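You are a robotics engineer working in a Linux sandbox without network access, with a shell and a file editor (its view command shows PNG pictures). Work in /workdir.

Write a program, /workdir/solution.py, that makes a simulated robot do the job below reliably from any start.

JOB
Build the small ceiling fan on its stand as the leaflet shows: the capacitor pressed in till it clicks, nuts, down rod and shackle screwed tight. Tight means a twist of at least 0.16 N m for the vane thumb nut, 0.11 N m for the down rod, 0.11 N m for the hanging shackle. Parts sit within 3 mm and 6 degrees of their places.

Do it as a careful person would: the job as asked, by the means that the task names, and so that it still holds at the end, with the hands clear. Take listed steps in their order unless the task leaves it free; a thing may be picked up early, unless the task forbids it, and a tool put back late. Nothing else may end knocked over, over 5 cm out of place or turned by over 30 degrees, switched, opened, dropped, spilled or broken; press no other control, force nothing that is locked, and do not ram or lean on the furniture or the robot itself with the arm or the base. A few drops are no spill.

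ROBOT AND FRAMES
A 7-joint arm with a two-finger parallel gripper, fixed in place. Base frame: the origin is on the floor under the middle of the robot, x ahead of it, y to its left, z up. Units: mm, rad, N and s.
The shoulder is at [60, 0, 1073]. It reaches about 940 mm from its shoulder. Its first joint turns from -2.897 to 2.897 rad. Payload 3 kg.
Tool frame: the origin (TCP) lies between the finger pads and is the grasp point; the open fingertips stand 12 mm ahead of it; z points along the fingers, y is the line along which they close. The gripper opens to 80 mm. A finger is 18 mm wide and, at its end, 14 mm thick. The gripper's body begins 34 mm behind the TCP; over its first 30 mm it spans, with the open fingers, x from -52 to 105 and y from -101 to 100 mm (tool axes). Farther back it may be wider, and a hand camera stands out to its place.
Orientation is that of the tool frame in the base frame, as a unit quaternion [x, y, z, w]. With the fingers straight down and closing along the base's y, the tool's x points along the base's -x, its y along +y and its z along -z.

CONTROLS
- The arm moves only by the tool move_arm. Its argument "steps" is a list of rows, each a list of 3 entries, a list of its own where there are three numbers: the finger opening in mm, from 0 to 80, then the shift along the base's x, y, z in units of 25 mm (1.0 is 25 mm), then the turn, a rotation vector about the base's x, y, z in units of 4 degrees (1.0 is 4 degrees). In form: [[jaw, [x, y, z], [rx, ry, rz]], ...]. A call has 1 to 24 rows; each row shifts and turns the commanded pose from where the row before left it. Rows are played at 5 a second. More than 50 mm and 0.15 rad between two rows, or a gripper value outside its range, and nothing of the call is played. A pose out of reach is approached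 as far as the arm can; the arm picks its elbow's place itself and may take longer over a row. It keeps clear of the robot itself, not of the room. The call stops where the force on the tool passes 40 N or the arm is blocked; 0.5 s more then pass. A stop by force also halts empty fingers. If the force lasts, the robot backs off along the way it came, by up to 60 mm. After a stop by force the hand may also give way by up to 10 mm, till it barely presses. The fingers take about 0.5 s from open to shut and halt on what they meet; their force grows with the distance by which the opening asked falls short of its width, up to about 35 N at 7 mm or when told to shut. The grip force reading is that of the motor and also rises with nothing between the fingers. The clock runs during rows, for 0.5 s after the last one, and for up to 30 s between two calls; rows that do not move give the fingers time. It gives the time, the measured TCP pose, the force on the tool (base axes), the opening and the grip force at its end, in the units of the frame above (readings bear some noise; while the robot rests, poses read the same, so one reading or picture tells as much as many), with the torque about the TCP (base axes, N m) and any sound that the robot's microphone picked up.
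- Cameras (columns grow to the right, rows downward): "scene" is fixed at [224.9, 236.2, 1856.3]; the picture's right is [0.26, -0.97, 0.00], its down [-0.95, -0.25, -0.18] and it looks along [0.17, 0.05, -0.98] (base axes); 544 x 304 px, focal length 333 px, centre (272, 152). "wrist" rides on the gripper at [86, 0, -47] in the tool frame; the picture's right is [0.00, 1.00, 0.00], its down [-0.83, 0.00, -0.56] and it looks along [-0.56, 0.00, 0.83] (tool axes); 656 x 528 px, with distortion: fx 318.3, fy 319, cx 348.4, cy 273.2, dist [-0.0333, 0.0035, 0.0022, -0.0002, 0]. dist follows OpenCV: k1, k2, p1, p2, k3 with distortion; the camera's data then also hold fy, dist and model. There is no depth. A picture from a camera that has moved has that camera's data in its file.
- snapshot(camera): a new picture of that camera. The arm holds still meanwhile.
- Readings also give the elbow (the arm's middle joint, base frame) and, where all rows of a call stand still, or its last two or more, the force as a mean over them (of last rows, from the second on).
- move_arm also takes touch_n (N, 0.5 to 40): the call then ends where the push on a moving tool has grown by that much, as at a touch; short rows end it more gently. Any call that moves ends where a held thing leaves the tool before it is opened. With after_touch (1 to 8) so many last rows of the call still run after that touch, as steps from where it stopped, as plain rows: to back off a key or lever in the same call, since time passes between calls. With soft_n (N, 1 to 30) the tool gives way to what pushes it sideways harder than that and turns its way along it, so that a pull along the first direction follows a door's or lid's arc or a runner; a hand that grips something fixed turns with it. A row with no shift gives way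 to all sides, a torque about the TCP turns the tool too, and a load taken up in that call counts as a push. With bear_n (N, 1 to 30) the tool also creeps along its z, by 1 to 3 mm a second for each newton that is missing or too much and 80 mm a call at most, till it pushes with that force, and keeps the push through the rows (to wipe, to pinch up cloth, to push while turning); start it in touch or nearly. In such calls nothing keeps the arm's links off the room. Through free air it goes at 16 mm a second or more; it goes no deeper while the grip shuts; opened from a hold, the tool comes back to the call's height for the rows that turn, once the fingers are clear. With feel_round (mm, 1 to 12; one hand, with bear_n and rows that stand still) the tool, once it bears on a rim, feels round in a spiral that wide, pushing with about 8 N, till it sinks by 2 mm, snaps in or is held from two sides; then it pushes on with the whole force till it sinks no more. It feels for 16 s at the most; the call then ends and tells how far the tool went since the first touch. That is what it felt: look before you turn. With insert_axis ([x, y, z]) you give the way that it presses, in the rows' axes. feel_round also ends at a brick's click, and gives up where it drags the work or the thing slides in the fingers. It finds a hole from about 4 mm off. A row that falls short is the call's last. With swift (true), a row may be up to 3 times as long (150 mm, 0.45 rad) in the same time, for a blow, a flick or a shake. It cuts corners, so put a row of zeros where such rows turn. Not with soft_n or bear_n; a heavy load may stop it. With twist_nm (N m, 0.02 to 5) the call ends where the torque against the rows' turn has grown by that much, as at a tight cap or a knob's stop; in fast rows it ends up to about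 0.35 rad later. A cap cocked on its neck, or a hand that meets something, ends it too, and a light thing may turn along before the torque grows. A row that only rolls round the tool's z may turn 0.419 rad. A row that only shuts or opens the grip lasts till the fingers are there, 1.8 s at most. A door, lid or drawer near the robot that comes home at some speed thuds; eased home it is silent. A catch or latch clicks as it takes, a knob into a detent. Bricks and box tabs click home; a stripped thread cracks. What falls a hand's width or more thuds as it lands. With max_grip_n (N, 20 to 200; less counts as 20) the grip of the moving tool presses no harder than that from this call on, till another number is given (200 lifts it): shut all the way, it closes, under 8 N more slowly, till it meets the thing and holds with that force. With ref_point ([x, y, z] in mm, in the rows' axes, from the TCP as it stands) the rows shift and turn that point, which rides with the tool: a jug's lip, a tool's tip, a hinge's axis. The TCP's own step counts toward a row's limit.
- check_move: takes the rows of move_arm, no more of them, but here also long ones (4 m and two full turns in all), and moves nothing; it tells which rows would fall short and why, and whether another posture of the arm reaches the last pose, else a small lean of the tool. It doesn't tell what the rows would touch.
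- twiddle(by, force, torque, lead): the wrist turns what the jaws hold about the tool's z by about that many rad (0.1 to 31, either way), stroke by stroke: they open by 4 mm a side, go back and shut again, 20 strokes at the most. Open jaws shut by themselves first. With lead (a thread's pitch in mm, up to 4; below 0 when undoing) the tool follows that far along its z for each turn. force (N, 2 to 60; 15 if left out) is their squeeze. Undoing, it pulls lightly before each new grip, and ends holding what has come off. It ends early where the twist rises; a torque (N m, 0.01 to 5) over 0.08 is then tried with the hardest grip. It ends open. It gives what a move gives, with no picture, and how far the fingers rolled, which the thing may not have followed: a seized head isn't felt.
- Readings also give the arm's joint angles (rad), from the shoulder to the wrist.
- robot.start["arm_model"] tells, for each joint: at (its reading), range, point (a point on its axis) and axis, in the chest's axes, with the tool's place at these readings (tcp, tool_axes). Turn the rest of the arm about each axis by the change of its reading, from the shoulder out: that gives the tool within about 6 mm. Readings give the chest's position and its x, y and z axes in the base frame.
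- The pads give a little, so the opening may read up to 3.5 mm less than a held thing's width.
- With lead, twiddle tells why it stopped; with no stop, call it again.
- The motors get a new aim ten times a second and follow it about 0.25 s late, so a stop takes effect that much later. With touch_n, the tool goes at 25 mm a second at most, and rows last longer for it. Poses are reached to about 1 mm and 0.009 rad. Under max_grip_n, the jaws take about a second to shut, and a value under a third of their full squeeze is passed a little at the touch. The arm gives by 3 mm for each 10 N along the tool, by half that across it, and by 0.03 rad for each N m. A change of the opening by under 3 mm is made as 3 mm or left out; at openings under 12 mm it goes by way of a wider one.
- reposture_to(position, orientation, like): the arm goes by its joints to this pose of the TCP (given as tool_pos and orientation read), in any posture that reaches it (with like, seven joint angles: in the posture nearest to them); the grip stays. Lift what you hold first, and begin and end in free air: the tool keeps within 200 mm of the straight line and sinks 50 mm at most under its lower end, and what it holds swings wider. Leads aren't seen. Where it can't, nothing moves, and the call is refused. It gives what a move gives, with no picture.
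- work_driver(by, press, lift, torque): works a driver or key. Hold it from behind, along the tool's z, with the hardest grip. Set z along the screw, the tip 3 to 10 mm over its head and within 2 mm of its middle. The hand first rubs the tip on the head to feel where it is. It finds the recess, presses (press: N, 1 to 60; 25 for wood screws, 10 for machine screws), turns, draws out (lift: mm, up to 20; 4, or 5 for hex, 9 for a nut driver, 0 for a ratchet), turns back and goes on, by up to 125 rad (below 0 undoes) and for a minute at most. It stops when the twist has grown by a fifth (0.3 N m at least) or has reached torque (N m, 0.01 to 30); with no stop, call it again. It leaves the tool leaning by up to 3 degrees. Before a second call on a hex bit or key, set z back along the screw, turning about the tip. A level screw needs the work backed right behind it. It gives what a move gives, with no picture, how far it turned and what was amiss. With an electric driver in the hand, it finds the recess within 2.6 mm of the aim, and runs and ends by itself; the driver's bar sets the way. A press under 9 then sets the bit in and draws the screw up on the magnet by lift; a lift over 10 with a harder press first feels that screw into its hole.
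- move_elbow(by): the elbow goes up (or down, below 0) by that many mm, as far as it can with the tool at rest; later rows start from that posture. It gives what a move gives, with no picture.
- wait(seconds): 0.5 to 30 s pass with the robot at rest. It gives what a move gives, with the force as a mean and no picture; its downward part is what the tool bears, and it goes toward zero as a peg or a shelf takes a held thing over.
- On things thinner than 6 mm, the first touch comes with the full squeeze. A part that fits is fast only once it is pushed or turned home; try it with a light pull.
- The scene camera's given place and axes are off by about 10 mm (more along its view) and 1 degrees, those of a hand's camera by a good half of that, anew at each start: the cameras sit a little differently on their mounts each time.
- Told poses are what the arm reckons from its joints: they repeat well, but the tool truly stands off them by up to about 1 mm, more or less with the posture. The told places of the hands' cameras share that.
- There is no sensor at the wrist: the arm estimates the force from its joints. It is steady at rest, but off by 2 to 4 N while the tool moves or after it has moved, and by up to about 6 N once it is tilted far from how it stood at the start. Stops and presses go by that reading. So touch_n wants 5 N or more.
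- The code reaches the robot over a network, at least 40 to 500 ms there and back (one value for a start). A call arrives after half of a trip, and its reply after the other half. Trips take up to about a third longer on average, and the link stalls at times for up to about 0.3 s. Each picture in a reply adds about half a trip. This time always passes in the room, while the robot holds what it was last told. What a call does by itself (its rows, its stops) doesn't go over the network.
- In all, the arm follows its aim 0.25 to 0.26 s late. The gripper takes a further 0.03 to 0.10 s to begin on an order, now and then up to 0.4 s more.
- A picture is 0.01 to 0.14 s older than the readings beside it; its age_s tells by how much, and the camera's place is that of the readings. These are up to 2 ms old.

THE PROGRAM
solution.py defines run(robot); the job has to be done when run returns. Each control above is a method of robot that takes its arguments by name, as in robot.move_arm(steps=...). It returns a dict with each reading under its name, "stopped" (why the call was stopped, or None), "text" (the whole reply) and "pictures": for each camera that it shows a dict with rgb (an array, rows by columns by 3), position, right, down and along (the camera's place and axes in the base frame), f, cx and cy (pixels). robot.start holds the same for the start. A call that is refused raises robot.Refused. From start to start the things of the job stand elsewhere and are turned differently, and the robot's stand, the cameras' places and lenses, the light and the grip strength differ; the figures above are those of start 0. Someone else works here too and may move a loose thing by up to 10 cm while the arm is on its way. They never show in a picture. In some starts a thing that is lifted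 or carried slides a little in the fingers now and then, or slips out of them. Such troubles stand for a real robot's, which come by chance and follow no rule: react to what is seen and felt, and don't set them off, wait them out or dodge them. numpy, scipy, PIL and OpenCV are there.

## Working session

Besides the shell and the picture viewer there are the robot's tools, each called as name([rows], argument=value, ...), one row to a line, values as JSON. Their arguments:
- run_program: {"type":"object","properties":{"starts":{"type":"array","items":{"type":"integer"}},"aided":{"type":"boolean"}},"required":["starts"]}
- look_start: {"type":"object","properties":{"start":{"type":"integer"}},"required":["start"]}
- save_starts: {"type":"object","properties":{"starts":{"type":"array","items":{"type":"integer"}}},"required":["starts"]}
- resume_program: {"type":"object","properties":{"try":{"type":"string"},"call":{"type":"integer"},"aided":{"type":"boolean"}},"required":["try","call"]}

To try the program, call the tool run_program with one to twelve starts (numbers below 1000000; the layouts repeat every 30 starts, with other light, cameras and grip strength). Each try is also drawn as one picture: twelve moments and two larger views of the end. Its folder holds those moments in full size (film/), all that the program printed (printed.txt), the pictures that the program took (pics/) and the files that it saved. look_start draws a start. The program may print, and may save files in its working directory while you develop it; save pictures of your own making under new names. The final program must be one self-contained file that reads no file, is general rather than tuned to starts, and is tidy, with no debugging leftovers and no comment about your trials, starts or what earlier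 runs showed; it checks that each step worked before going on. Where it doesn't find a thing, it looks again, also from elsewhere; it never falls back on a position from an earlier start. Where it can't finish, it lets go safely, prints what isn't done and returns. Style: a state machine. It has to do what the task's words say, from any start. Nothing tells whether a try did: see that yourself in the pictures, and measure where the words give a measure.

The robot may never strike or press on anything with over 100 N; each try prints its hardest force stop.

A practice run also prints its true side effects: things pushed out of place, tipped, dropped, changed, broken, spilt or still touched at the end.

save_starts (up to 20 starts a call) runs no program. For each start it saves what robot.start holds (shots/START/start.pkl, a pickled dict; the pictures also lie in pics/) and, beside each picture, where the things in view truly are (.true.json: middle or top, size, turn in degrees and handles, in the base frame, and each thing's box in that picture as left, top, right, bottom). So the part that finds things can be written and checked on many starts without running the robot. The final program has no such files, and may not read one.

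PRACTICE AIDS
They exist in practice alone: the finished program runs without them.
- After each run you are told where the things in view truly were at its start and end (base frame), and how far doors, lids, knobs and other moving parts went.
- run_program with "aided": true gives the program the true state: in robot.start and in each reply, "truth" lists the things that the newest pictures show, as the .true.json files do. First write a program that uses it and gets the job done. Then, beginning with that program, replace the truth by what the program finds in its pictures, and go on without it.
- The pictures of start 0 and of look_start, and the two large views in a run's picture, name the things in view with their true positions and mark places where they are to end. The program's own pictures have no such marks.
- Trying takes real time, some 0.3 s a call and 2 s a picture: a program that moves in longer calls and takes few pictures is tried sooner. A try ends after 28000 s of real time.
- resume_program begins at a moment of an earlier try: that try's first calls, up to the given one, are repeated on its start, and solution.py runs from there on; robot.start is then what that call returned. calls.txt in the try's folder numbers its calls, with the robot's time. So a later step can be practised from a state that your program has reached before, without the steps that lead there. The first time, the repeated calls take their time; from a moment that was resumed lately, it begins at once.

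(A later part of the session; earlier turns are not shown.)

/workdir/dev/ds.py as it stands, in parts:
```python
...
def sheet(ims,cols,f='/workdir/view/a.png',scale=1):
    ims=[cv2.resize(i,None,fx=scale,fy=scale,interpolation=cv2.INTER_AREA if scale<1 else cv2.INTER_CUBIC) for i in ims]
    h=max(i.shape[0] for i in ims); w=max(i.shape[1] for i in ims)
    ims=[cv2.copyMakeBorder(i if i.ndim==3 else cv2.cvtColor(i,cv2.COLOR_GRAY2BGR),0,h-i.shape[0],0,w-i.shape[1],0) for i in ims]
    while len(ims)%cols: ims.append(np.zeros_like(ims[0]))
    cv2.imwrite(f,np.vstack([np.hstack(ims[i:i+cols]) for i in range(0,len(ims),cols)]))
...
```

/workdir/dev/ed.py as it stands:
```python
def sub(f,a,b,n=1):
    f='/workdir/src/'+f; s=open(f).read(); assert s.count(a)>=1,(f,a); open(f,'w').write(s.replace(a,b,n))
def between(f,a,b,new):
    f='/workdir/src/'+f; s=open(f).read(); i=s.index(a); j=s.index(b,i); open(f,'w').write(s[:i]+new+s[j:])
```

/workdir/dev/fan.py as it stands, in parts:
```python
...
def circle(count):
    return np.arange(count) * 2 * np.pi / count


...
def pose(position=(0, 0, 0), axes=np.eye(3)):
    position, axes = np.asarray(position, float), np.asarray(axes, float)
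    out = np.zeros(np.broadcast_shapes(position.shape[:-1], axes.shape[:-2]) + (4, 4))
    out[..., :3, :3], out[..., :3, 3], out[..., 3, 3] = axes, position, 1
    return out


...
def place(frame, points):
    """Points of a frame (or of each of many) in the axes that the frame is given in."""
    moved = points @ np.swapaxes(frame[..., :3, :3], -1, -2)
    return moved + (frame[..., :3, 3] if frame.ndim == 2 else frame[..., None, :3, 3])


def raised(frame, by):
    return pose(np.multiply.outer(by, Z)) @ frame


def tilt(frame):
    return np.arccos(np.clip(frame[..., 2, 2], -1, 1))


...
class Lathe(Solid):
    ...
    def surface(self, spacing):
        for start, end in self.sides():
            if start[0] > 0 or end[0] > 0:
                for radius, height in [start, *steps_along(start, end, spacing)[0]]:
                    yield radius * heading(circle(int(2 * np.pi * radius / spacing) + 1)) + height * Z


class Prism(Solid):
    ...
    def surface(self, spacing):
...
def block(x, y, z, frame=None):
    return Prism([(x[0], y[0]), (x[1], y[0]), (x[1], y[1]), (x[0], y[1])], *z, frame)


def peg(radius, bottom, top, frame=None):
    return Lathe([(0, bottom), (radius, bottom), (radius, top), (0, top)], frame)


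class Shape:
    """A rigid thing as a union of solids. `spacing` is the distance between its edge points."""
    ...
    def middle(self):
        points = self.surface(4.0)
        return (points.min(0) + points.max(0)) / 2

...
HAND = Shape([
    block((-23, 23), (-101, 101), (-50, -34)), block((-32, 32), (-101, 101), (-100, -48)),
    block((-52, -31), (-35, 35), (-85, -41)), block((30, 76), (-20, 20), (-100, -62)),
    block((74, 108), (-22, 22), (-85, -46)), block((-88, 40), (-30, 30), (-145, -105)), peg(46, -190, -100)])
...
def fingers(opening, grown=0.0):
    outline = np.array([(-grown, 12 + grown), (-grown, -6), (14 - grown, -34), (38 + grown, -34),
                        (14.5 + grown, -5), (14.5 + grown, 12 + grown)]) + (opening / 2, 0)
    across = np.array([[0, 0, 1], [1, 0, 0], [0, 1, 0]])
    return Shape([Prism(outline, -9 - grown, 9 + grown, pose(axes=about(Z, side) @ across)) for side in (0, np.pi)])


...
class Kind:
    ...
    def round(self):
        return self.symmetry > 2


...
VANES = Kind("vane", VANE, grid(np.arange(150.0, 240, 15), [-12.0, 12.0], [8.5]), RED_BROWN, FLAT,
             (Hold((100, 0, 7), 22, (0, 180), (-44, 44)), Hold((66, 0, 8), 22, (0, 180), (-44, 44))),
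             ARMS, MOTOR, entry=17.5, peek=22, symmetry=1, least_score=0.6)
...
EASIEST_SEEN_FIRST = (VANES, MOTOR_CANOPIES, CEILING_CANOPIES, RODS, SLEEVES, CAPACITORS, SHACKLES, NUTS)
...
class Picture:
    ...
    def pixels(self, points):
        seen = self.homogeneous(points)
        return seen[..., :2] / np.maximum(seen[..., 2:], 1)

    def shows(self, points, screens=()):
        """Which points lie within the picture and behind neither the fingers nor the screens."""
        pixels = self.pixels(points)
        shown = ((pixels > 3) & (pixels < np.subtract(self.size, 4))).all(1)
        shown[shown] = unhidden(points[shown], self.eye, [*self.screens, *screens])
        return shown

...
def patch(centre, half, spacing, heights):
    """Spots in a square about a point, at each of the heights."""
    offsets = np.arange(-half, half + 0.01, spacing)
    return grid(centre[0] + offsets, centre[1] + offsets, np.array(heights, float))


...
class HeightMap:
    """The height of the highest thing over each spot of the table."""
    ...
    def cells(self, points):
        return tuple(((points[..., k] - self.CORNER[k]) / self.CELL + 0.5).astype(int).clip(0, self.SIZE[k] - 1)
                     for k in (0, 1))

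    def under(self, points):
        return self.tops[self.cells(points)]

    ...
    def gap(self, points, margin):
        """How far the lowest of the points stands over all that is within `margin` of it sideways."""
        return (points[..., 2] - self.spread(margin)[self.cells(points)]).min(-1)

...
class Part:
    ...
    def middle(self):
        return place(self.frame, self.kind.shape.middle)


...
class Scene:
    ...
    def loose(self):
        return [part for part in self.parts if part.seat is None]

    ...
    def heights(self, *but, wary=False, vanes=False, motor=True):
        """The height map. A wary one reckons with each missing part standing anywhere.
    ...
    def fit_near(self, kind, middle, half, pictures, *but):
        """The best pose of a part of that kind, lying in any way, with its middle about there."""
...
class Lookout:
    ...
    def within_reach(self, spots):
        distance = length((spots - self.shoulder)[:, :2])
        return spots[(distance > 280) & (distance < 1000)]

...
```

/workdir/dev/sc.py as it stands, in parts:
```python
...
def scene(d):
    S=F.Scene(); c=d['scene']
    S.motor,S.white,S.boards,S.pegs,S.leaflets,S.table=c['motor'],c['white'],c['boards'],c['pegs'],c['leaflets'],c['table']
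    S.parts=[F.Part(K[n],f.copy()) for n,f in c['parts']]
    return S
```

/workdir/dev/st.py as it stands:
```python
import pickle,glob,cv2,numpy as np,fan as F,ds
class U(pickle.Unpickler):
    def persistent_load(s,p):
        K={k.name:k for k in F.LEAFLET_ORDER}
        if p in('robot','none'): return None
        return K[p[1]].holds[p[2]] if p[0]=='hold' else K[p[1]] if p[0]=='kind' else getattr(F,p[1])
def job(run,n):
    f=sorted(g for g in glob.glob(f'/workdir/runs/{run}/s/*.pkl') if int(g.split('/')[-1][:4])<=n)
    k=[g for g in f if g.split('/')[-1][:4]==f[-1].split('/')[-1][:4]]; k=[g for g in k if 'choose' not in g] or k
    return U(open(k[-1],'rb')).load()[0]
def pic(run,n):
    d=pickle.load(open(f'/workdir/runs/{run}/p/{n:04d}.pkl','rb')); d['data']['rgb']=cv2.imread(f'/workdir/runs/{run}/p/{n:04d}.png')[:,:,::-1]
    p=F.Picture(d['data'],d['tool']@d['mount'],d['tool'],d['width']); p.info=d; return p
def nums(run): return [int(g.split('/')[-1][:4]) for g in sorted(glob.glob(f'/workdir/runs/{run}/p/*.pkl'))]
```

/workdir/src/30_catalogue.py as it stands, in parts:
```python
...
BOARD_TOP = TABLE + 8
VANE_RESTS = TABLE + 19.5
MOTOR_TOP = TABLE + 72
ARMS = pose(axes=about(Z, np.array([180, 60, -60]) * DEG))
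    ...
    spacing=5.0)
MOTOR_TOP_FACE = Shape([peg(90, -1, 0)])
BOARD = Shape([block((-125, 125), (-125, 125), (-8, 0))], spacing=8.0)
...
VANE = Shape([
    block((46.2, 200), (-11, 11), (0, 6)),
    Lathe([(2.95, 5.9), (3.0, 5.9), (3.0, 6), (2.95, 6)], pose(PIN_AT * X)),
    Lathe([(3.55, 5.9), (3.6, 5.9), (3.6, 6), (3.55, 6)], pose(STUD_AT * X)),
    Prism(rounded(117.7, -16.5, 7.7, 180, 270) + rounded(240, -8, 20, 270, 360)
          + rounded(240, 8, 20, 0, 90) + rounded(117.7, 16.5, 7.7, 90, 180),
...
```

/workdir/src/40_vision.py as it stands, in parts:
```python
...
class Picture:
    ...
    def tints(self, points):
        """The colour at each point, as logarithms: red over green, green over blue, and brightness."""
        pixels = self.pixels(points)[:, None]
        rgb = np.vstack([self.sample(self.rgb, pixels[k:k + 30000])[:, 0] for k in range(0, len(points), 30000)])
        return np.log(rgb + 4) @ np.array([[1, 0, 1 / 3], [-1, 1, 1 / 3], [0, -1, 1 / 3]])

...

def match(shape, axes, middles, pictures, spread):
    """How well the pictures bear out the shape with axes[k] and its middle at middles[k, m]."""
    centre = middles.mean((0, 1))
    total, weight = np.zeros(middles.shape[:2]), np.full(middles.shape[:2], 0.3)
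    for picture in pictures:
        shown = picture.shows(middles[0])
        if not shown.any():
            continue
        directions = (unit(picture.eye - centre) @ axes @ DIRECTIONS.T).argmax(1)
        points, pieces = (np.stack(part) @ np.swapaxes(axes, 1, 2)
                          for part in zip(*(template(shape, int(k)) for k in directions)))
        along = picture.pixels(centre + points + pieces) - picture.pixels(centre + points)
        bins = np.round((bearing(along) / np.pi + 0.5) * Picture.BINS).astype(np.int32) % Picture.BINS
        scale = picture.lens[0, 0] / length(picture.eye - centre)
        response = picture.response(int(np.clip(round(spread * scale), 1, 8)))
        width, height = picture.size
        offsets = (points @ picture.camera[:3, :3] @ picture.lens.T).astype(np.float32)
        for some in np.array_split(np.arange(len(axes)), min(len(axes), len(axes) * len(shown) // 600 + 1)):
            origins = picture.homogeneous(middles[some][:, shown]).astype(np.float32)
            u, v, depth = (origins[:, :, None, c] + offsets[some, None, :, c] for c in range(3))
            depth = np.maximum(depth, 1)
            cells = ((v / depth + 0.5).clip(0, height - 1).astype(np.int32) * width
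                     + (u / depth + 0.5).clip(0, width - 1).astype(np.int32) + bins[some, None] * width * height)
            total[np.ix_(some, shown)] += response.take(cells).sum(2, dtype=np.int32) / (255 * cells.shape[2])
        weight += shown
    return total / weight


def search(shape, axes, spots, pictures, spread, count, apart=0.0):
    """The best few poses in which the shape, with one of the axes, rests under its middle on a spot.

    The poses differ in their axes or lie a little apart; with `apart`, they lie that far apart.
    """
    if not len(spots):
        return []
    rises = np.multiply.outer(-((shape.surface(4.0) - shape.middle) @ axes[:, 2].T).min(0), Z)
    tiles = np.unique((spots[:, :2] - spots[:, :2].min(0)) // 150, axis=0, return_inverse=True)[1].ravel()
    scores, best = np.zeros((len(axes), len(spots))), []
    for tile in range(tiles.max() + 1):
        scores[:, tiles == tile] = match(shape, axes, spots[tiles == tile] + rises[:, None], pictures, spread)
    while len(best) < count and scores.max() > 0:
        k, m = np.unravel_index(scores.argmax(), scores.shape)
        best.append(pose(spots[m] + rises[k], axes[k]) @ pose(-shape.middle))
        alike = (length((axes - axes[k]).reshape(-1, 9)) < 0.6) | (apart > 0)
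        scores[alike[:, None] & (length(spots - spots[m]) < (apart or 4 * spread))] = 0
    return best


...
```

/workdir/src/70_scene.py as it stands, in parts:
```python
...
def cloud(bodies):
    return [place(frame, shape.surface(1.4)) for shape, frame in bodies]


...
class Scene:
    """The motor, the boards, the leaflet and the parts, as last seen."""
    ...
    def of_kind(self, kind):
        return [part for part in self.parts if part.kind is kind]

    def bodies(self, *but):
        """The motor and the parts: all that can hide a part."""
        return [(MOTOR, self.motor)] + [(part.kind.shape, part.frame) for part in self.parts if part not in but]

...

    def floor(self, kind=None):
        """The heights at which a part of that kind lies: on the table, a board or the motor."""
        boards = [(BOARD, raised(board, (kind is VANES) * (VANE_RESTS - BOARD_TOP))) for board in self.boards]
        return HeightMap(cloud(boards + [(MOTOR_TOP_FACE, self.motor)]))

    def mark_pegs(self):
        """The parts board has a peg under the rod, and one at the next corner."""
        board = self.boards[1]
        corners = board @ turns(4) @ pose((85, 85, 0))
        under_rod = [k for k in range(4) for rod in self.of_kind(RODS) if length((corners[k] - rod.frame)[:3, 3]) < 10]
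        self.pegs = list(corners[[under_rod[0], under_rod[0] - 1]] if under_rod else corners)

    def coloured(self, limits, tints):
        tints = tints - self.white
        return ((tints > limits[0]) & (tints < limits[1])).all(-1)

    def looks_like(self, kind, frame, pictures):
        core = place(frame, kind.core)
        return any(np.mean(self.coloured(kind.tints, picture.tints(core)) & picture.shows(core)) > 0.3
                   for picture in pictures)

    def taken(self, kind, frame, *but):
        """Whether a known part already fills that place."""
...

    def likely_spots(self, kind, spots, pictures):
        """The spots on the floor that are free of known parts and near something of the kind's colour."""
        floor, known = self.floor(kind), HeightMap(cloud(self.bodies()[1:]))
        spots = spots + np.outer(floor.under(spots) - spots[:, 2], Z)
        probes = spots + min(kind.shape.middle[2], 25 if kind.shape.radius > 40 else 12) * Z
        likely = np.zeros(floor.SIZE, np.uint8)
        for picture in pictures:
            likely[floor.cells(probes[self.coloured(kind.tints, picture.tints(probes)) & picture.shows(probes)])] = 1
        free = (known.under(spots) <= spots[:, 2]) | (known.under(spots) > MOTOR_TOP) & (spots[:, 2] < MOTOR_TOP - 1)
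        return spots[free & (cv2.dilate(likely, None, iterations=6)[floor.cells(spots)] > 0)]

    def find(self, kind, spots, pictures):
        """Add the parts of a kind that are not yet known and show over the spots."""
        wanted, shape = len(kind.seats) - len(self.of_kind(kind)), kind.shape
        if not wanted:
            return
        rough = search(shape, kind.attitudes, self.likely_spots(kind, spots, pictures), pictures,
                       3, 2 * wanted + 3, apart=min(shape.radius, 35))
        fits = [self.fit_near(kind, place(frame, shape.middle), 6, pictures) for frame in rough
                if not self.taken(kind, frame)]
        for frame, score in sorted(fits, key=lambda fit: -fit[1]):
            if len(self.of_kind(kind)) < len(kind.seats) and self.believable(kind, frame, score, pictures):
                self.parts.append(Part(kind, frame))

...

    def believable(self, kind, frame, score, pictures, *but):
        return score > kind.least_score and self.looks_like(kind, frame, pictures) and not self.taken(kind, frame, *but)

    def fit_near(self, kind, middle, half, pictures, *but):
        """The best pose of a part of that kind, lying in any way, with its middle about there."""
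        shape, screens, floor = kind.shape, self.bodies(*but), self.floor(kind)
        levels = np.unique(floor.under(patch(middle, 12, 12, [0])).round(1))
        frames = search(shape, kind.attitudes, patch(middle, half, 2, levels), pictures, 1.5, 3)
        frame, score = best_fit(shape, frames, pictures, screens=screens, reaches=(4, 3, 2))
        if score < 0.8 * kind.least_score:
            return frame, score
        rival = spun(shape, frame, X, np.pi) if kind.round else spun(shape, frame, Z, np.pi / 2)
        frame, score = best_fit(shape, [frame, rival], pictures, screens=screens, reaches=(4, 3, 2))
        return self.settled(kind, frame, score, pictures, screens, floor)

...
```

```bash
cd /workdir; cat > dev/map.py <<'E'
import numpy as np,cv2,fan as F
def draw(S,tools=(),lo=(200,-100),hi=(1050,750),k=1.0,text='',pts=()):
    H=S.heights(); a=H.cells(np.array(lo,float)); b=H.cells(np.array(hi,float))
    im=cv2.applyColorMap(np.clip((H.tops[a[0]:b[0],a[1]:b[1]]-740)**.6*11,0,255).astype('u1'),cv2.COLORMAP_TURBO)[::-1,::-1]
    im=cv2.resize(im,None,fx=2*k,fy=2*k,interpolation=cv2.INTER_NEAREST)
    px=lambda p:(int((hi[1]-p[1])*k),int((hi[0]-p[0])*k))
    for p in S.table[::3]: cv2.circle(im,px(p),0,(200,200,200))
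    for p in S.parts: cv2.putText(im,p.kind.name[:3]+' %.0f'%np.degrees(F.tilt(p.frame)),px(p.middle),0,.4,(255,255,255))
    for p in pts: cv2.circle(im,px(p),4,(255,0,255),1)
    for T in tools:
        for q in F.place(T,np.vstack([F.HAND.surface(14.),F.fingers(30).surface(4.)])): cv2.circle(im,px(q),0,(255,255,255))
    cv2.putText(im,text,(5,15),0,.5,(255,255,255))
    return im
E
cat > dev/t20.py <<'E'
import st,map,ds,fan as F,numpy as np
a=st.job('021_start21',345); b=st.job('021_start23',430); c=st.job('021_start24',210)
for j in (a,b,c):
    print([(p.kind.name,p.middle.round().tolist(),round(np.degrees(F.tilt(p.frame)))) for p in j.scene.loose()])
ds.sheet([map.draw(j.scene,lo=(350,-100),hi=(1000,550),k=.8) for j in (a,b,c)],3)
E
OMP_NUM_THREADS=1 PYTHONPATH=dev python dev/t20.py
```

```text
Traceback (most recent call last):
  File "/workdir/dev/t20.py", line 1, in <module>
    import st,map,ds,fan as F,numpy as np
  File "/workdir/dev/st.py", line 1, in <module>
    import pickle,glob,cv2,numpy as np,fan as F,ds
ModuleNotFoundError: No module named 'cv2'
```

View /workdir/view/a.png

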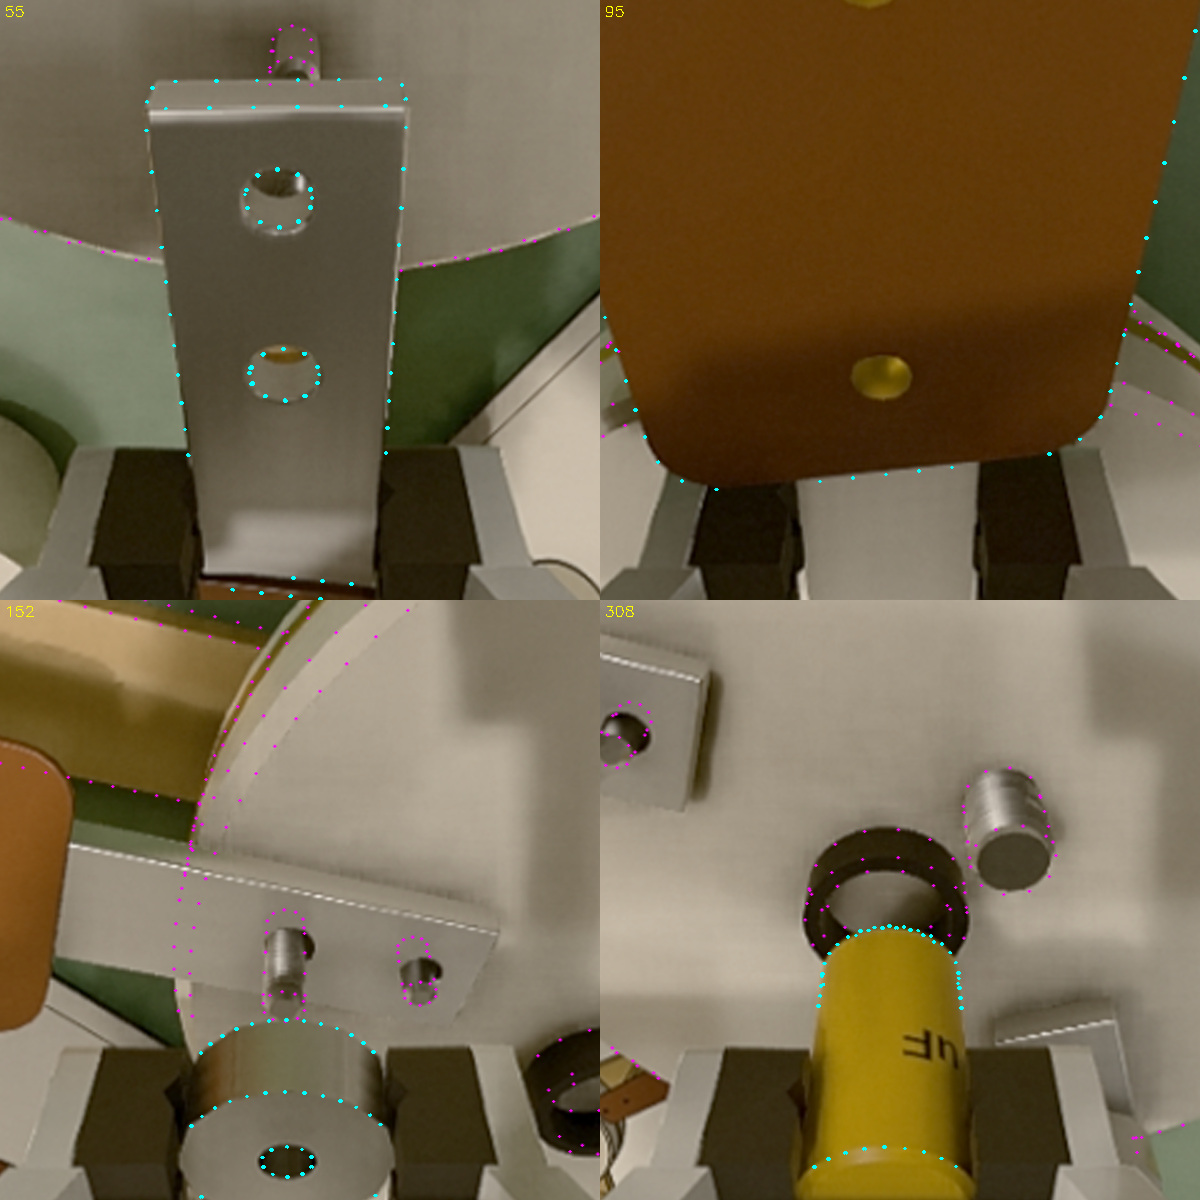

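```bash
cd /workdir; echo $PYTHONPATH; cd dev; OMP_NUM_THREADS=1 python t20.py
```

```text
[('motor canopy', [600.0, 322.0, 774.0], 1), ('ceiling canopy', [754.0, 71.0, 772.0], 0), ('down rod', [864.0, 200.0, 834.0], 0), ('sleeve', [576.0, 227.0, 759.0], 159), ('capacitor', [698.0, 228.0, 758.0], 90), ('shackle', [746.0, 175.0, 760.0], 90)]
[('ceiling canopy', [623.0, 116.0, 772.0], 0), ('down rod', [659.0, 257.0, 833.0], 0), ('sleeve', [495.0, 187.0, 763.0], 0), ('capacitor', [681.0, 151.0, 756.0], 88), ('shackle', [587.0, 198.0, 761.0], 90), ('thumb nut', [633.0, 210.0, 755.0], 180), ('motor canopy', [707.0, 1.0, 774.0], 0)]
[('motor canopy', [752.0, 153.0, 782.0], 0), ('ceiling canopy', [748.0, -39.0, 772.0], 0), ('down rod', [830.0, 94.0, 832.0], 0), ('sleeve', [625.0, 83.0, 763.0], 0), ('capacitor', [585.0, 47.0, 757.0], 92), ('shackle', [696.0, 47.0, 760.0], 90), ('thumb nut', [486.0, 285.0, 744.0], 135)]
```

View /workdir/view/a.png

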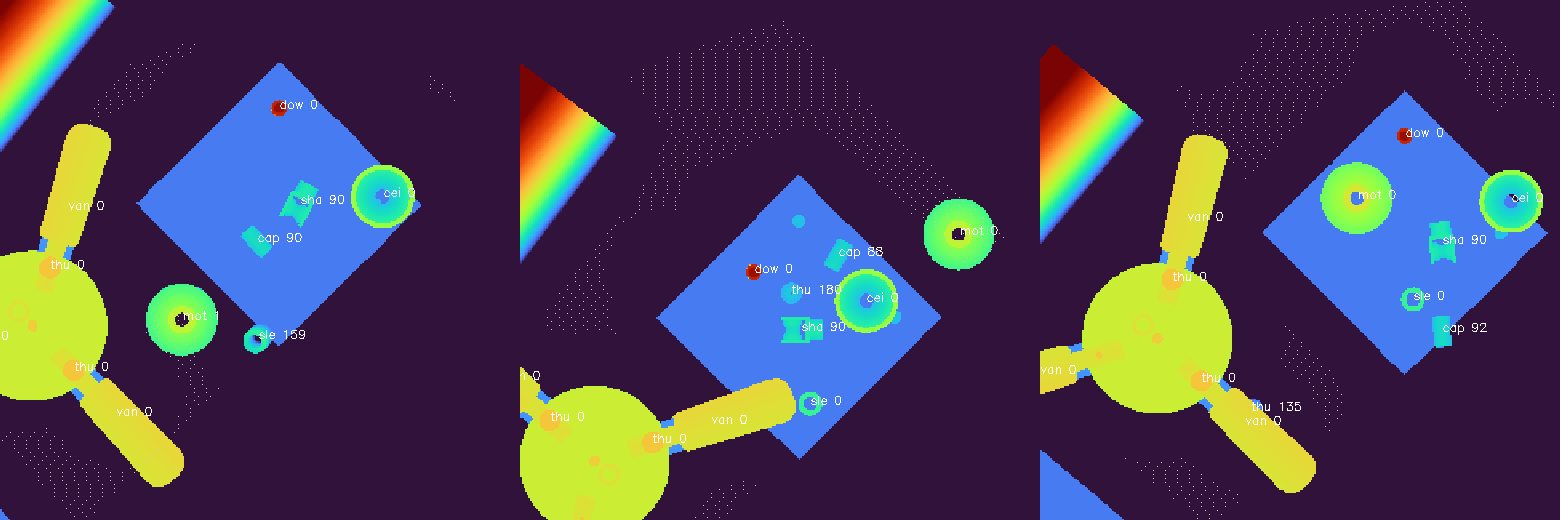

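View /workdir/runs/021_start24/film/03_130s.png

```text
The path /workdir/runs/021_start24/film/03_130s.png does not exist. Please provide a valid path.
```

```bash
cd /workdir; ls runs/021_start24/film runs/021_start24/p | head -40 | tr '\n' ' '; grep -A12 "== 24 \|== 23 " survey.txt | cut -c1-100
```

```text
runs/021_start24/film: 00_0s.png 01_34s.png 02_83s.png 03_165s.png 04_238s.png 05_340s.png 06_507s.png 07_789s.png 08_1090s.png 09_1341s.png 10_1572s.png 11_1764s.png  runs/021_start24/p: 0003.pkl 0003.png 0005.pkl 0005.png 0008.pkl 0008.png 0010.pkl 0010.png 0013.pkl 0013.png 0016.pkl 0016.png 0018.pkl 0018.png 0020.pkl 0020.png 0022.pkl 0022.png 0024.pkl 0024.png 0026.pkl 0026.png 0028.pkl 0028.png 0031.pkl == 23 [408.6, 84.5, 1050.0] [0.1, -0.1, 1073.1] [ 410.5  185.  1868.1] 304.1 318.3
   capacitor [682, 153, 758] [20, 20, 36] yaw -120.0 tilt 90 [748.0, 768.0] 
   ceiling canopy [625, 116, 772] [78, 78, 48] yaw 43.0 tilt 0 [748.0, 796.0] 
   down rod [724, 201, 832] [18, 18, 169] yaw -45.0 tilt 0 [748.0, 917.0] 
   fan motor [449, 484, 785] [332, 287, 90] yaw 138.0 tilt 0 [740.0, 830.0] 
   fan vane [76, 696, 766] [214, 56, 12] yaw 47.0 tilt 0 [760.0, 772.0] 
   fan vane [138, 638, 766] [214, 56, 12] yaw 47.0 tilt 0 [760.0, 772.0] 
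   fan vane [200, 579, 766] [214, 56, 12] yaw 47.0 tilt 0 [760.0, 772.0] 
   hanging shackle [588, 198, 761] [30, 26, 50] yaw -180.0 tilt 90 [748.0, 774.0] 
   motor canopy [676, 263, 782] [87, 87, 68] yaw -36.0 tilt 0 [748.0, 816.0] 
   parts board [604, 201, 750] [250, 250, 20] yaw -45.0 tilt 0 [740.0, 760.0] 
   rod sleeve [496, 187, 763] [28, 28, 30] yaw 41.0 tilt 0 [748.0, 778.0] 
   vane thumb nut [450, 221, 755] [25, 25, 14] yaw 162.0 tilt 0 [748.0, 762.0] 
--
== 24 [169.0, 429.1, 1018.3] [0.0, -0.1, 1073.0] [ 433.4  105.4 1897. ] 295.7 318.3
   capacitor [586, 48, 758] [20, 20, 36] yaw 93.0 tilt 90 [746.0, 770.0] 
   ceiling canopy [749, -39, 772] [78, 78, 48] yaw 55.0 tilt 0 [748.0, 796.0] 
   down rod [830, 95, 832] [18, 18, 169] yaw -45.0 tilt 0 [748.0, 917.0] 
   fan motor [552, 378, 785] [332, 287, 90] yaw -44.0 tilt 0 [740.0, 830.0] 
   fan vane [235, 636, 766] [214, 56, 12] yaw 50.0 tilt 0 [760.0, 772.0] 
   fan vane [300, 581, 766] [214, 56, 12] yaw 50.0 tilt 0 [760.0, 772.0] 
   fan vane [365, 527, 766] [214, 56, 12] yaw 50.0 tilt 0 [760.0, 772.0] 
   hanging shackle [697, 48, 761] [30, 26, 50] yaw -85.0 tilt 90 [748.0, 774.0] 
   motor canopy [752, 154, 782] [87, 87, 68] yaw -45.0 tilt 0 [748.0, 816.0] 
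   parts board [298, 579, 750] [250, 250, 20] yaw -40.0 tilt 0 [740.0, 760.0] 
   rod sleeve [626, 84, 763] [28, 28, 30] yaw -110.0 tilt 0 [748.0, 778.0] 
   sewing kit [201, 745, 748] [60, 36, 16] yaw -40.0 tilt 0 [740.0, 756.0] 
```

```bash
cd /workdir; grep -h "sewing\|shower\|welcome\|leaflet" survey.txt | awk '{print}' | cut -c1-90 | sort | awk 'NR%3==0' | head -30; python - <<'E'
import cv2,glob,numpy as np,sys
sys.path.insert(0,'dev')
ims=[]
for s in (0,5,21,23,24,18):
    f=sorted(glob.glob(f'/workdir/shots/{s}/pics/*scene.png'))
    if f: im=cv2.imread(f[0]); cv2.putText(im,str(s),(5,20),0,.7,(0,255,255),2); ims.append(im)
cv2.imwrite('view/a.png',cv2.resize(np.vstack([np.hstack(ims[i:i+2]) for i in range(0,len(ims),2)]),None,fx=1.3,fy=1.3))
E
```

```text
   sewing kit [95, 781, 748] [60, 36, 16] yaw -40.0 tilt 0 [740.0, 756.0] 
   shower cap pack [116, 660, 749] [58, 40, 18] yaw -51.0 tilt 0 [740.0, 758.0] 
   shower cap pack [81, 767, 749] [58, 40, 18] yaw -51.0 tilt 0 [740.0, 758.0] 
```

View /workdir/view/a.png

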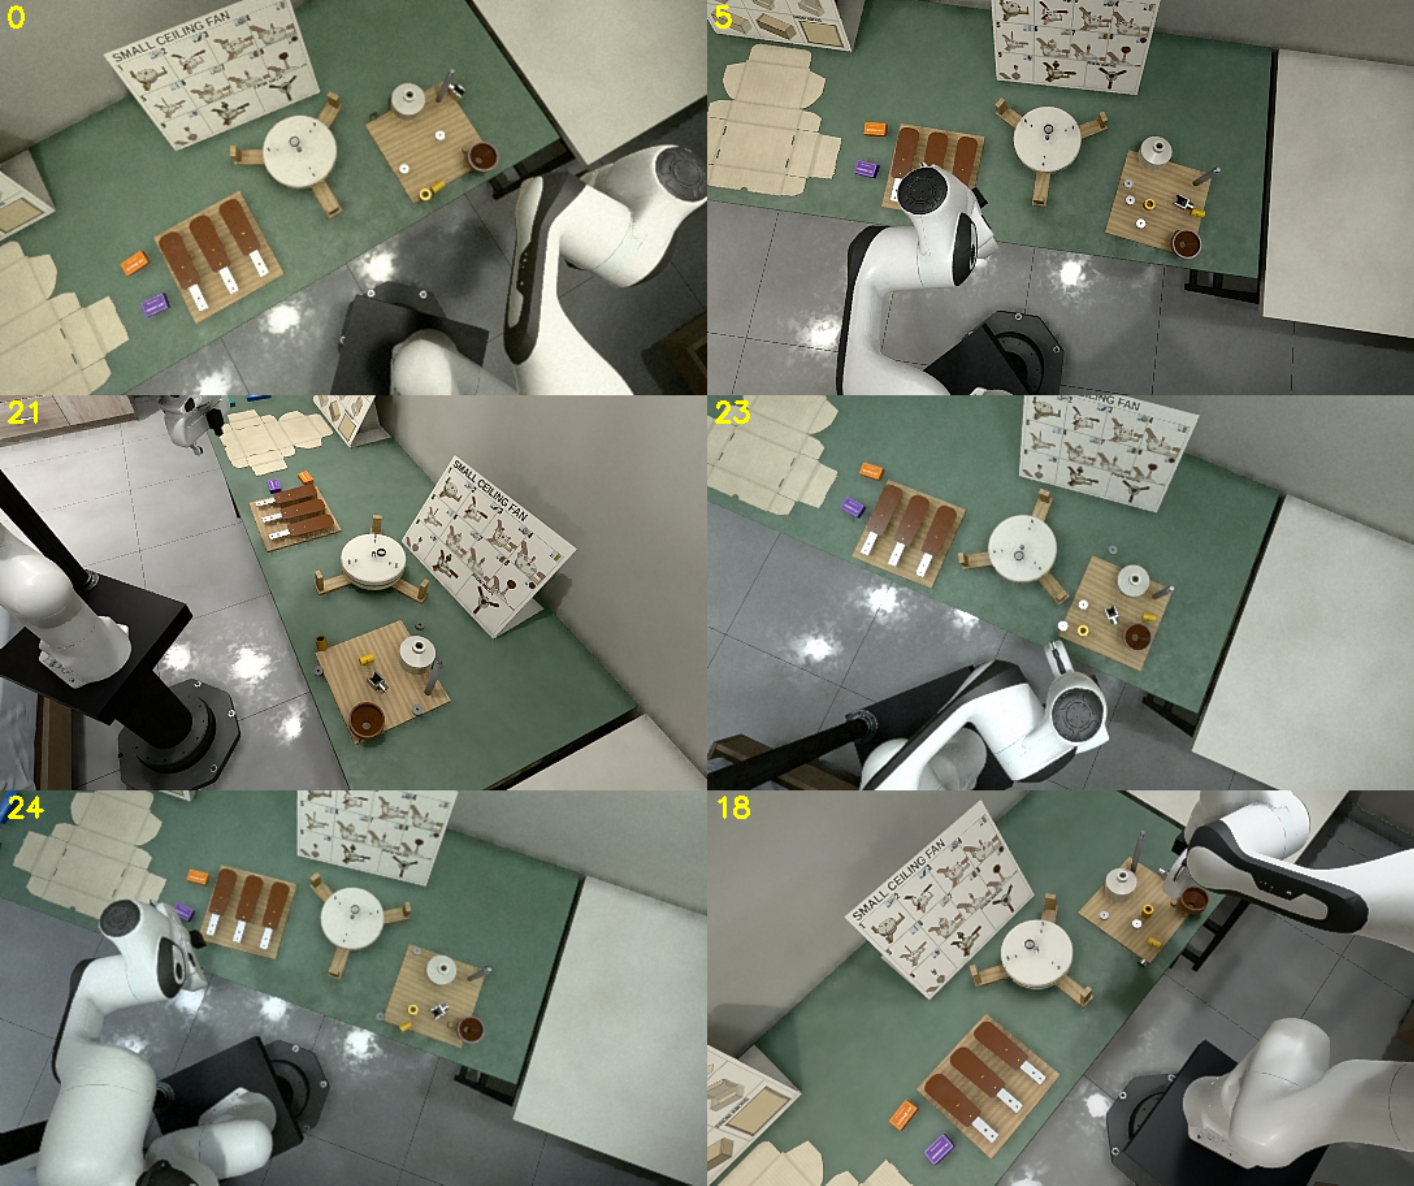

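```bash
cd /workdir/dev; nproc; free -m | head -2; cat > t21.py <<'E'
import st,ds,fan as F,numpy as np
run='021_start24'
j=st.job(run,230); S=j.scene
N=st.nums(run)
ims=[]
best=[]
for n in N:
    p=st.pic(run,n) if n<240 else None
    if p is None: break
    s=p.shows(F.place(S.boards[0],F.patch((0,0),110,20,[0]))).mean()
    best.append((n,p.info['state'],round(s,2)))
print(best)
E
OMP_NUM_THREADS=1 python t21.py
```

```text
2
               total        used        free      shared  buff/cache   available
Mem:            3984         351        3440          13         425        3633
[(3, 'find_fan', np.float64(1.0)), (5, 'find_fan', np.float64(1.0)), (8, 'find_fan', np.float64(0.0)), (10, 'find_fan', np.float64(0.3)), (13, 'find_fan', np.float64(0.0)), (16, 'find_fan', np.float64(0.58)), (18, 'find_fan', np.float64(0.93)), (20, 'find_fan', np.float64(0.02)), (22, 'find_fan', np.float64(0.0)), (24, 'survey', np.float64(0.0)), (26, 'survey', np.float64(0.0)), (28, 'survey', np.float64(0.0)), (31, 'survey', np.float64(0.2)), (34, 'survey', np.float64(1.0)), (36, 'survey', np.float64(1.0)), (38, 'inspect', np.float64(1.0)), (40, 'inspect', np.float64(0.84)), (43, 'inspect', np.float64(1.0)), (45, 'take', np.float64(0.7)), (54, 'fit', np.float64(0.0)), (64, 'check', np.float64(0.0)), (66, 'check', np.float64(0.43)), (69, 'inspect', np.float64(1.0)), (71, 'inspect', np.float64(0.99)), (73, 'inspect', np.float64(0.99)), (75, 'take', np.float64(0.75)), (85, 'fit', np.float64(0.01)), (96, 'check', np.float64(0.0)), (99, 'check', np.float64(0.83)), (102, 'inspect', np.float64(0.98)), (104, 'inspect', np.float64(1.0)), (107, 'inspect', np.float64(0.73)), (109, 'take', np.float64(0.72)), (118, 'fit', np.float64(0.51)), (128, 'check', np.float64(0.1)), (130, 'check', np.float64(1.0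)), (132, 'inspect', np.float64(0.0)), (134, 'inspect', np.float64(0.0)), (136, 'inspect', np.float64(0.0)), (138, 'take', np.float64(0.0)), (147, 'fit', np.float64(0.08)), (167, 'check', np.float64(0.0)), (170, 'check', np.float64(0.54)), (172, 'inspect', np.float64(0.0)), (174, 'inspect', np.float64(0.0)), (177, 'inspect', np.float64(0.46)), (179, 'take', np.float64(0.0)), (188, 'fit', np.float64(0.22)), (207, 'check', np.float64(0.0)), (209, 'check', np.float64(0.92)), (211, 'choose', np.float64(0.35)), (213, 'choose', np.float64(0.46)), (215, 'choose', np.float64(0.44)), (217, 'choose', np.float64(0.37)), (219, 'seek', np.float64(0.42)), (221, 'seek', np.float64(0.0)), (223, 'seek', np.float64(0.22)), (226, 'seek', np.float64(0.65)), (228, 'inspect', np.float64(0.47)), (230, 'inspect', np.float64(0.0)), (232, 'inspect', np.float64(0.63)), (234, 'take', np.float64(0.0))]
```

```bash
cd /workdir/dev; cat > t21.py <<'E'
import st,ds,fan as F,numpy as np
run='021_start24'
j=st.job(run,230); S=j.scene
ims=[]
for n in (102,130):
    p=st.pic(run,n); ims.append(ds.draw(p,[(F.BOARD,S.boards[0])],text=str(n)))
nut=[(F.NUT,F.pose((895,96,742)))]
for n in (24,26,28,31):
    p=st.pic(run,n); ims.append(ds.draw(p,nut,text=str(n)))
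ds.sheet(ims,3,scale=.85)
E
OMP_NUM_THREADS=1 python t21.py
```

```text
(no output)
```

View /workdir/view/a.png

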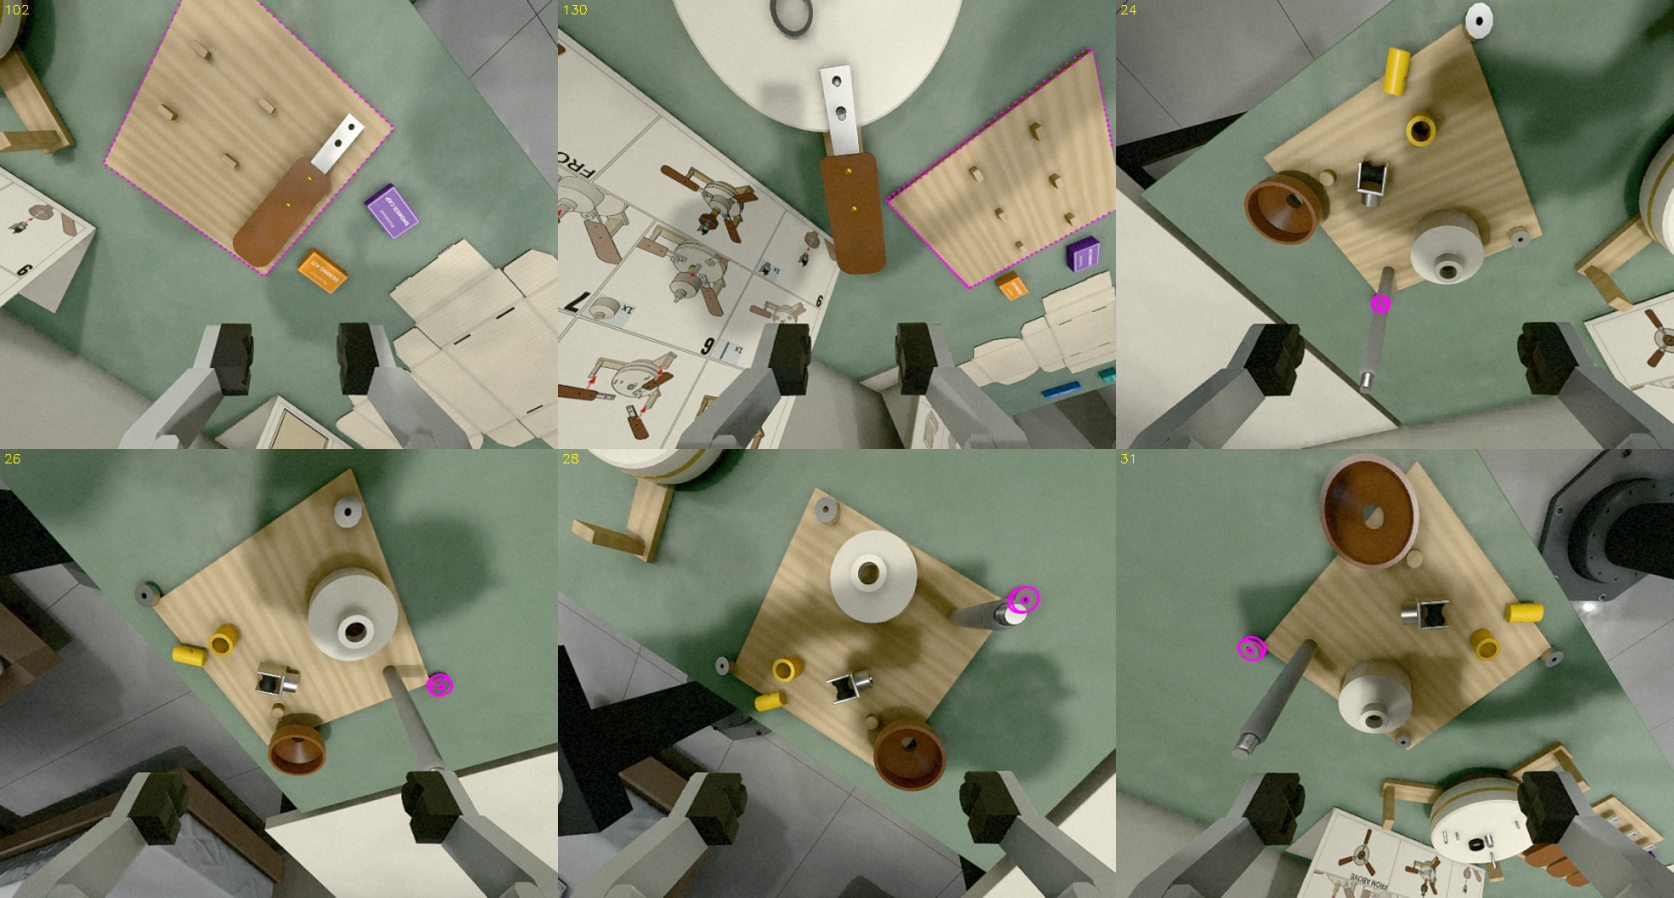

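```bash
cd /workdir; cat > dev/e1.py <<'E'
from ed import *
sub('40_vision.py','def match(shape, axes, middles, pictures, spread):','def match(shape, axes, middles, pictures, spread, screens=()):')
sub('40_vision.py','shown = picture.shows(middles[0])\n','shown = picture.shows(middles[0], screens)\n')
sub('40_vision.py','def search(shape, axes, spots, pictures, spread, count, apart=0.0):','def search(shape, axes, spots, pictures, spread, count, apart=0.0, screens=()):')
sub('40_vision.py','''        scores[:, tiles == tile] = match(shape, axes, spots[tiles == tile] + rises[:, None], pictures, spread)''',
'''        scores[:, tiles == tile] = match(shape, axes, spots[tiles == tile] + rises[:, None], pictures, spread, screens)''')
sub('30_catalogue.py','''MOTOR_TOP_FACE = Shape([peg(90, -1, 0)])''','''MOTOR_AND_FEET = Shape([peg(90, -1, 0), *(block((50, 180), (-20, 20), (-61, -60), arm) for arm in ARMS)])''')
between('70_scene.py','    def floor(self','    def mark_pegs','''    def floor(self, kind=None):
        """The heights at which a part of that kind lies: on the table, a board, the stand or the motor."""
        boards = [(BOARD, raised(board, (kind is VANES) * (VANE_RESTS - BOARD_TOP))) for board in self.boards]
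        return HeightMap(cloud(boards + [(MOTOR_AND_FEET, self.motor)]))

    def upper_floor(self):
        """The heights of the fitted vanes."""
        return HeightMap(cloud((VANE, part.frame) for part in self.of_kind(VANES) if part.seat is not None))

''')
between('70_scene.py','    def likely_spots','    def find(','''    def likely_spots(self, kind, spots, pictures):
        """The spots on the floors that are free of loose parts and near something of the kind's colour."""
        known, found = HeightMap(cloud((part.kind.shape, part.frame) for part in self.loose())), []
        for lowest, floor in ((0, self.floor(kind)), (MOTOR_TOP, self.upper_floor())):
            level = spots + np.outer(floor.under(spots) - spots[:, 2], Z)
            probes = level + min(kind.shape.middle[2], 25 if kind.shape.radius > 40 else 12) * Z
            likely = np.zeros(floor.SIZE, np.uint8)
            for picture in pictures:
                likely[floor.cells(probes[self.coloured(kind.tints, picture.tints(probes)) & picture.shows(probes)])] = 1
            likely = cv2.dilate(likely, None, iterations=6)[floor.cells(spots)] > 0
            found.append(level[likely & (level[:, 2] > lowest) & (known.under(spots) <= level[:, 2])])
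        return np.vstack(found)

''')
sub('70_scene.py','3, 2 * wanted + 3, apart=min(shape.radius, 35))','3, 2 * wanted + 5, apart=min(shape.radius, 35), screens=self.bodies())')
between('70_scene.py','    def believable','    def fit_near','''    def supported(self, kind, frame, *but):
        """Whether a part in that pose lies on something, and not in it."""
        points, floor = place(frame, kind.shape.surface(4.0)), self.floor()
        floor.tops = cv2.erode(floor.tops, None, iterations=2)
        return floor.gap(points, 0) > -4.5 and (kind is VANES or self.heights(*but).gap(points, 4) < 4.5)

    def believable(self, kind, frame, score, pictures, *but):
        return (score > kind.least_score and self.looks_like(kind, frame, pictures)
                and not self.taken(kind, frame, *but) and self.supported(kind, frame, *but))

''')
sub('70_scene.py','''        levels = np.unique(floor.under(patch(middle, 12, 12, [0])).round(1))
''','''        floors = [floor] + [self.upper_floor()] * bool(middle[2] > MOTOR_TOP)
        levels = np.unique([some.under(patch(middle, 12, 12, [0])).round() for some in floors])
''')
E
cd dev; python e1.py; cd ..; python build.py dev/wrap.py; cd dev; cat > t22.py <<'E'
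import st,ds,fan as F,numpy as np,time
run='021_start24'
ob=F.Scene.believable
def b(s,k,f,sc,p,*but):
    r=ob(s,k,f,sc,p,*but)
    if k is F.NUTS: print('   ',F.place(f,k.shape.middle).round(),'tilt %.0f score %.2f'%(np.degrees(F.tilt(f)),sc),'col',s.looks_like(k,f,p),'sup',s.supported(k,f,*but),r)
    return r
F.Scene.believable=b
j=st.job(run,22); S=j.scene; L=j.lookout; P=[st.pic(run,n) for n in (24,26,28,31)]
t=time.time()
for k in F.EASIEST_SEEN_FIRST[1:]: S.find(k,L.within_reach(F.patch(S.boards[1][:3,3],210,4,[F.TABLE])),P)
print(time.time()-t)
j=st.job(run,217); S=j.scene; P=[st.pic(run,n) for n in (219,221,223,226)]
S.find(F.NUTS,L.within_reach(F.patch(S.lost_at[0],210,4,[F.TABLE])),P)
E
OMP_NUM_THREADS=1 python t22.py
```

```text
    [531. 106. 748.] tilt 15 score 0.86 col True sup True True
    [717. 239. 755.] tilt 0 score 0.82 col True sup True True
    [498. 289. 749.] tilt 135 score 0.56 col True sup False False
    [711.  -7. 753.] tilt 152 score 0.49 col True sup False False
    [747. 167. 760.] tilt 45 score 0.45 col True sup True False
    [708. 183. 761.] tilt 79 score 0.38 col True sup True False
30.212743043899536
    [595. 421. 812.] tilt 6 score 0.74 col True sup False False
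    [458. 277. 752.] tilt 91 score 0.54 col True sup False False
    [690. 377. 758.] tilt 105 score 0.50 col True sup False False
    [551. 463. 828.] tilt 99 score 0.49 col True sup True False
```

```bash
cd /workdir/dev; cat > t23.py <<'E'
import st,ds,fan as F,numpy as np,time,cv2
run='021_start24'
j=st.job(run,36); S=j.scene; L=j.lookout; P=[st.pic(run,n) for n in (24,26,28,31)]
S.parts=[p for p in S.parts if p.kind is not F.NUTS]
c=np.array([895,96,749.]); k=F.NUTS
f,sc=S.fit_near(k,c,6,P); print(F.place(f,k.shape.middle),np.degrees(F.tilt(f)),sc,S.looks_like(k,f,P),S.supported(k,f))
ims=[]
for p in P:
    u=p.pixels(c[None])[0].astype(int); im=p.rgb[max(u[1]-40,0):u[1]+40,max(u[0]-40,0):u[0]+40,::-1].astype('u1'); ims.append(cv2.resize(im,(320,320),interpolation=cv2.INTER_CUBIC))
    print(p.shows(c[None],S.bodies()),(p.tints(F.place(f,k.core))-S.white).mean(0))
ims+=[ds.draw(p,[(k.shape,f)],320) for p in P]
ds.sheet(ims,4)
sp=S.likely_spots(k,F.patch(c,20,4,[740]),P); print(len(sp))
for fr in F.search(k.shape,k.attitudes,sp,P,3,3,screens=S.bodies()):
    print(F.place(fr,k.shape.middle),np.degrees(F.tilt(fr)),F.match(k.shape,fr[None,:3,:3],F.place(fr,k.shape.middle)[None,None],P,3,S.bodies()))
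sp=S.likely_spots(k,L.within_reach(F.patch(S.boards[1][:3,3],210,4,[F.TABLE])),P); print(len(sp))
for fr in F.search(k.shape,k.attitudes,sp,P,3,20,apart=14,screens=S.bodies()):
    print(F.place(fr,k.shape.middle),np.degrees(F.tilt(fr)),F.match(k.shape,fr[None,:3,:3],F.place(fr,k.shape.middle)[None,None],P,3,S.bodies()))
E
OMP_NUM_THREADS=1 python t23.py
```

```text
[894.52  95.11 747.5 ] 18.55713460918107 0.6757107649772601 True True
[False] [-0.04  0.03 -0.81]
[ True] [-0.03  0.11 -1.05]
[ True] [-0.02 -0.01 -0.45]
[ True] [-0.03  0.13 -0.97]
121
[891.    96.   752.88] 144.1595737212154 [[0.57]]
[891.    96.   749.65] 32.20422750397202 [[0.57]]
[895.   96.  748.8] 171.17654842845963 [[0.57]]
10379
[530.45 107.71 747.99] 8.823451571540334 [[0.8]]
[718.45 239.71 755.  ] 0.0 [[0.76]]
[618.45  79.71 759.25] 48.943363504378254 [[0.71]]
[698.45  47.71 760.94] 95.77324512191362 [[0.68]]
[630.45  87.71 757.6 ] 30.90856081534393 [[0.68]]
[706.45  -4.29 755.  ] 180.0 [[0.65]]
[686.45  63.71 761.07] 97.13804423467121 [[0.64]]
[746.45 -40.29 755.  ] 180.0 [[0.62]]
[750.45 159.71 758.5 ] 42.29881872492847 [[0.62]]
[502.45 283.71 753.83] 131.96211298586317 [[0.61]]
[714.45 187.71 760.73] 93.73194935858974 [[0.56]]
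[522.45 303.71 751.73] 54.140557194974804 [[0.43]]
[674.45  47.71 760.61] 81.49307224413829 [[0.57]]
[510.45 295.71 750.5 ] 42.29881872492847 [[0.61]]
[894.45  95.71 750.  ] 164.6868955772787 [[0.57]]
[706.45 175.71 761.87] 108.27688901035198 [[0.49]]
[718.45 -12.29 760.51] 67.38013505195958 [[0.57]]
[726.45 195.71 760.73] 93.73194935858974 [[0.47]]
[590.45  59.71 760.58] 82.86195576532879 [[0.42]]
[730.45  -4.29 760.23] 61.36096280361616 [[0.55]]
```

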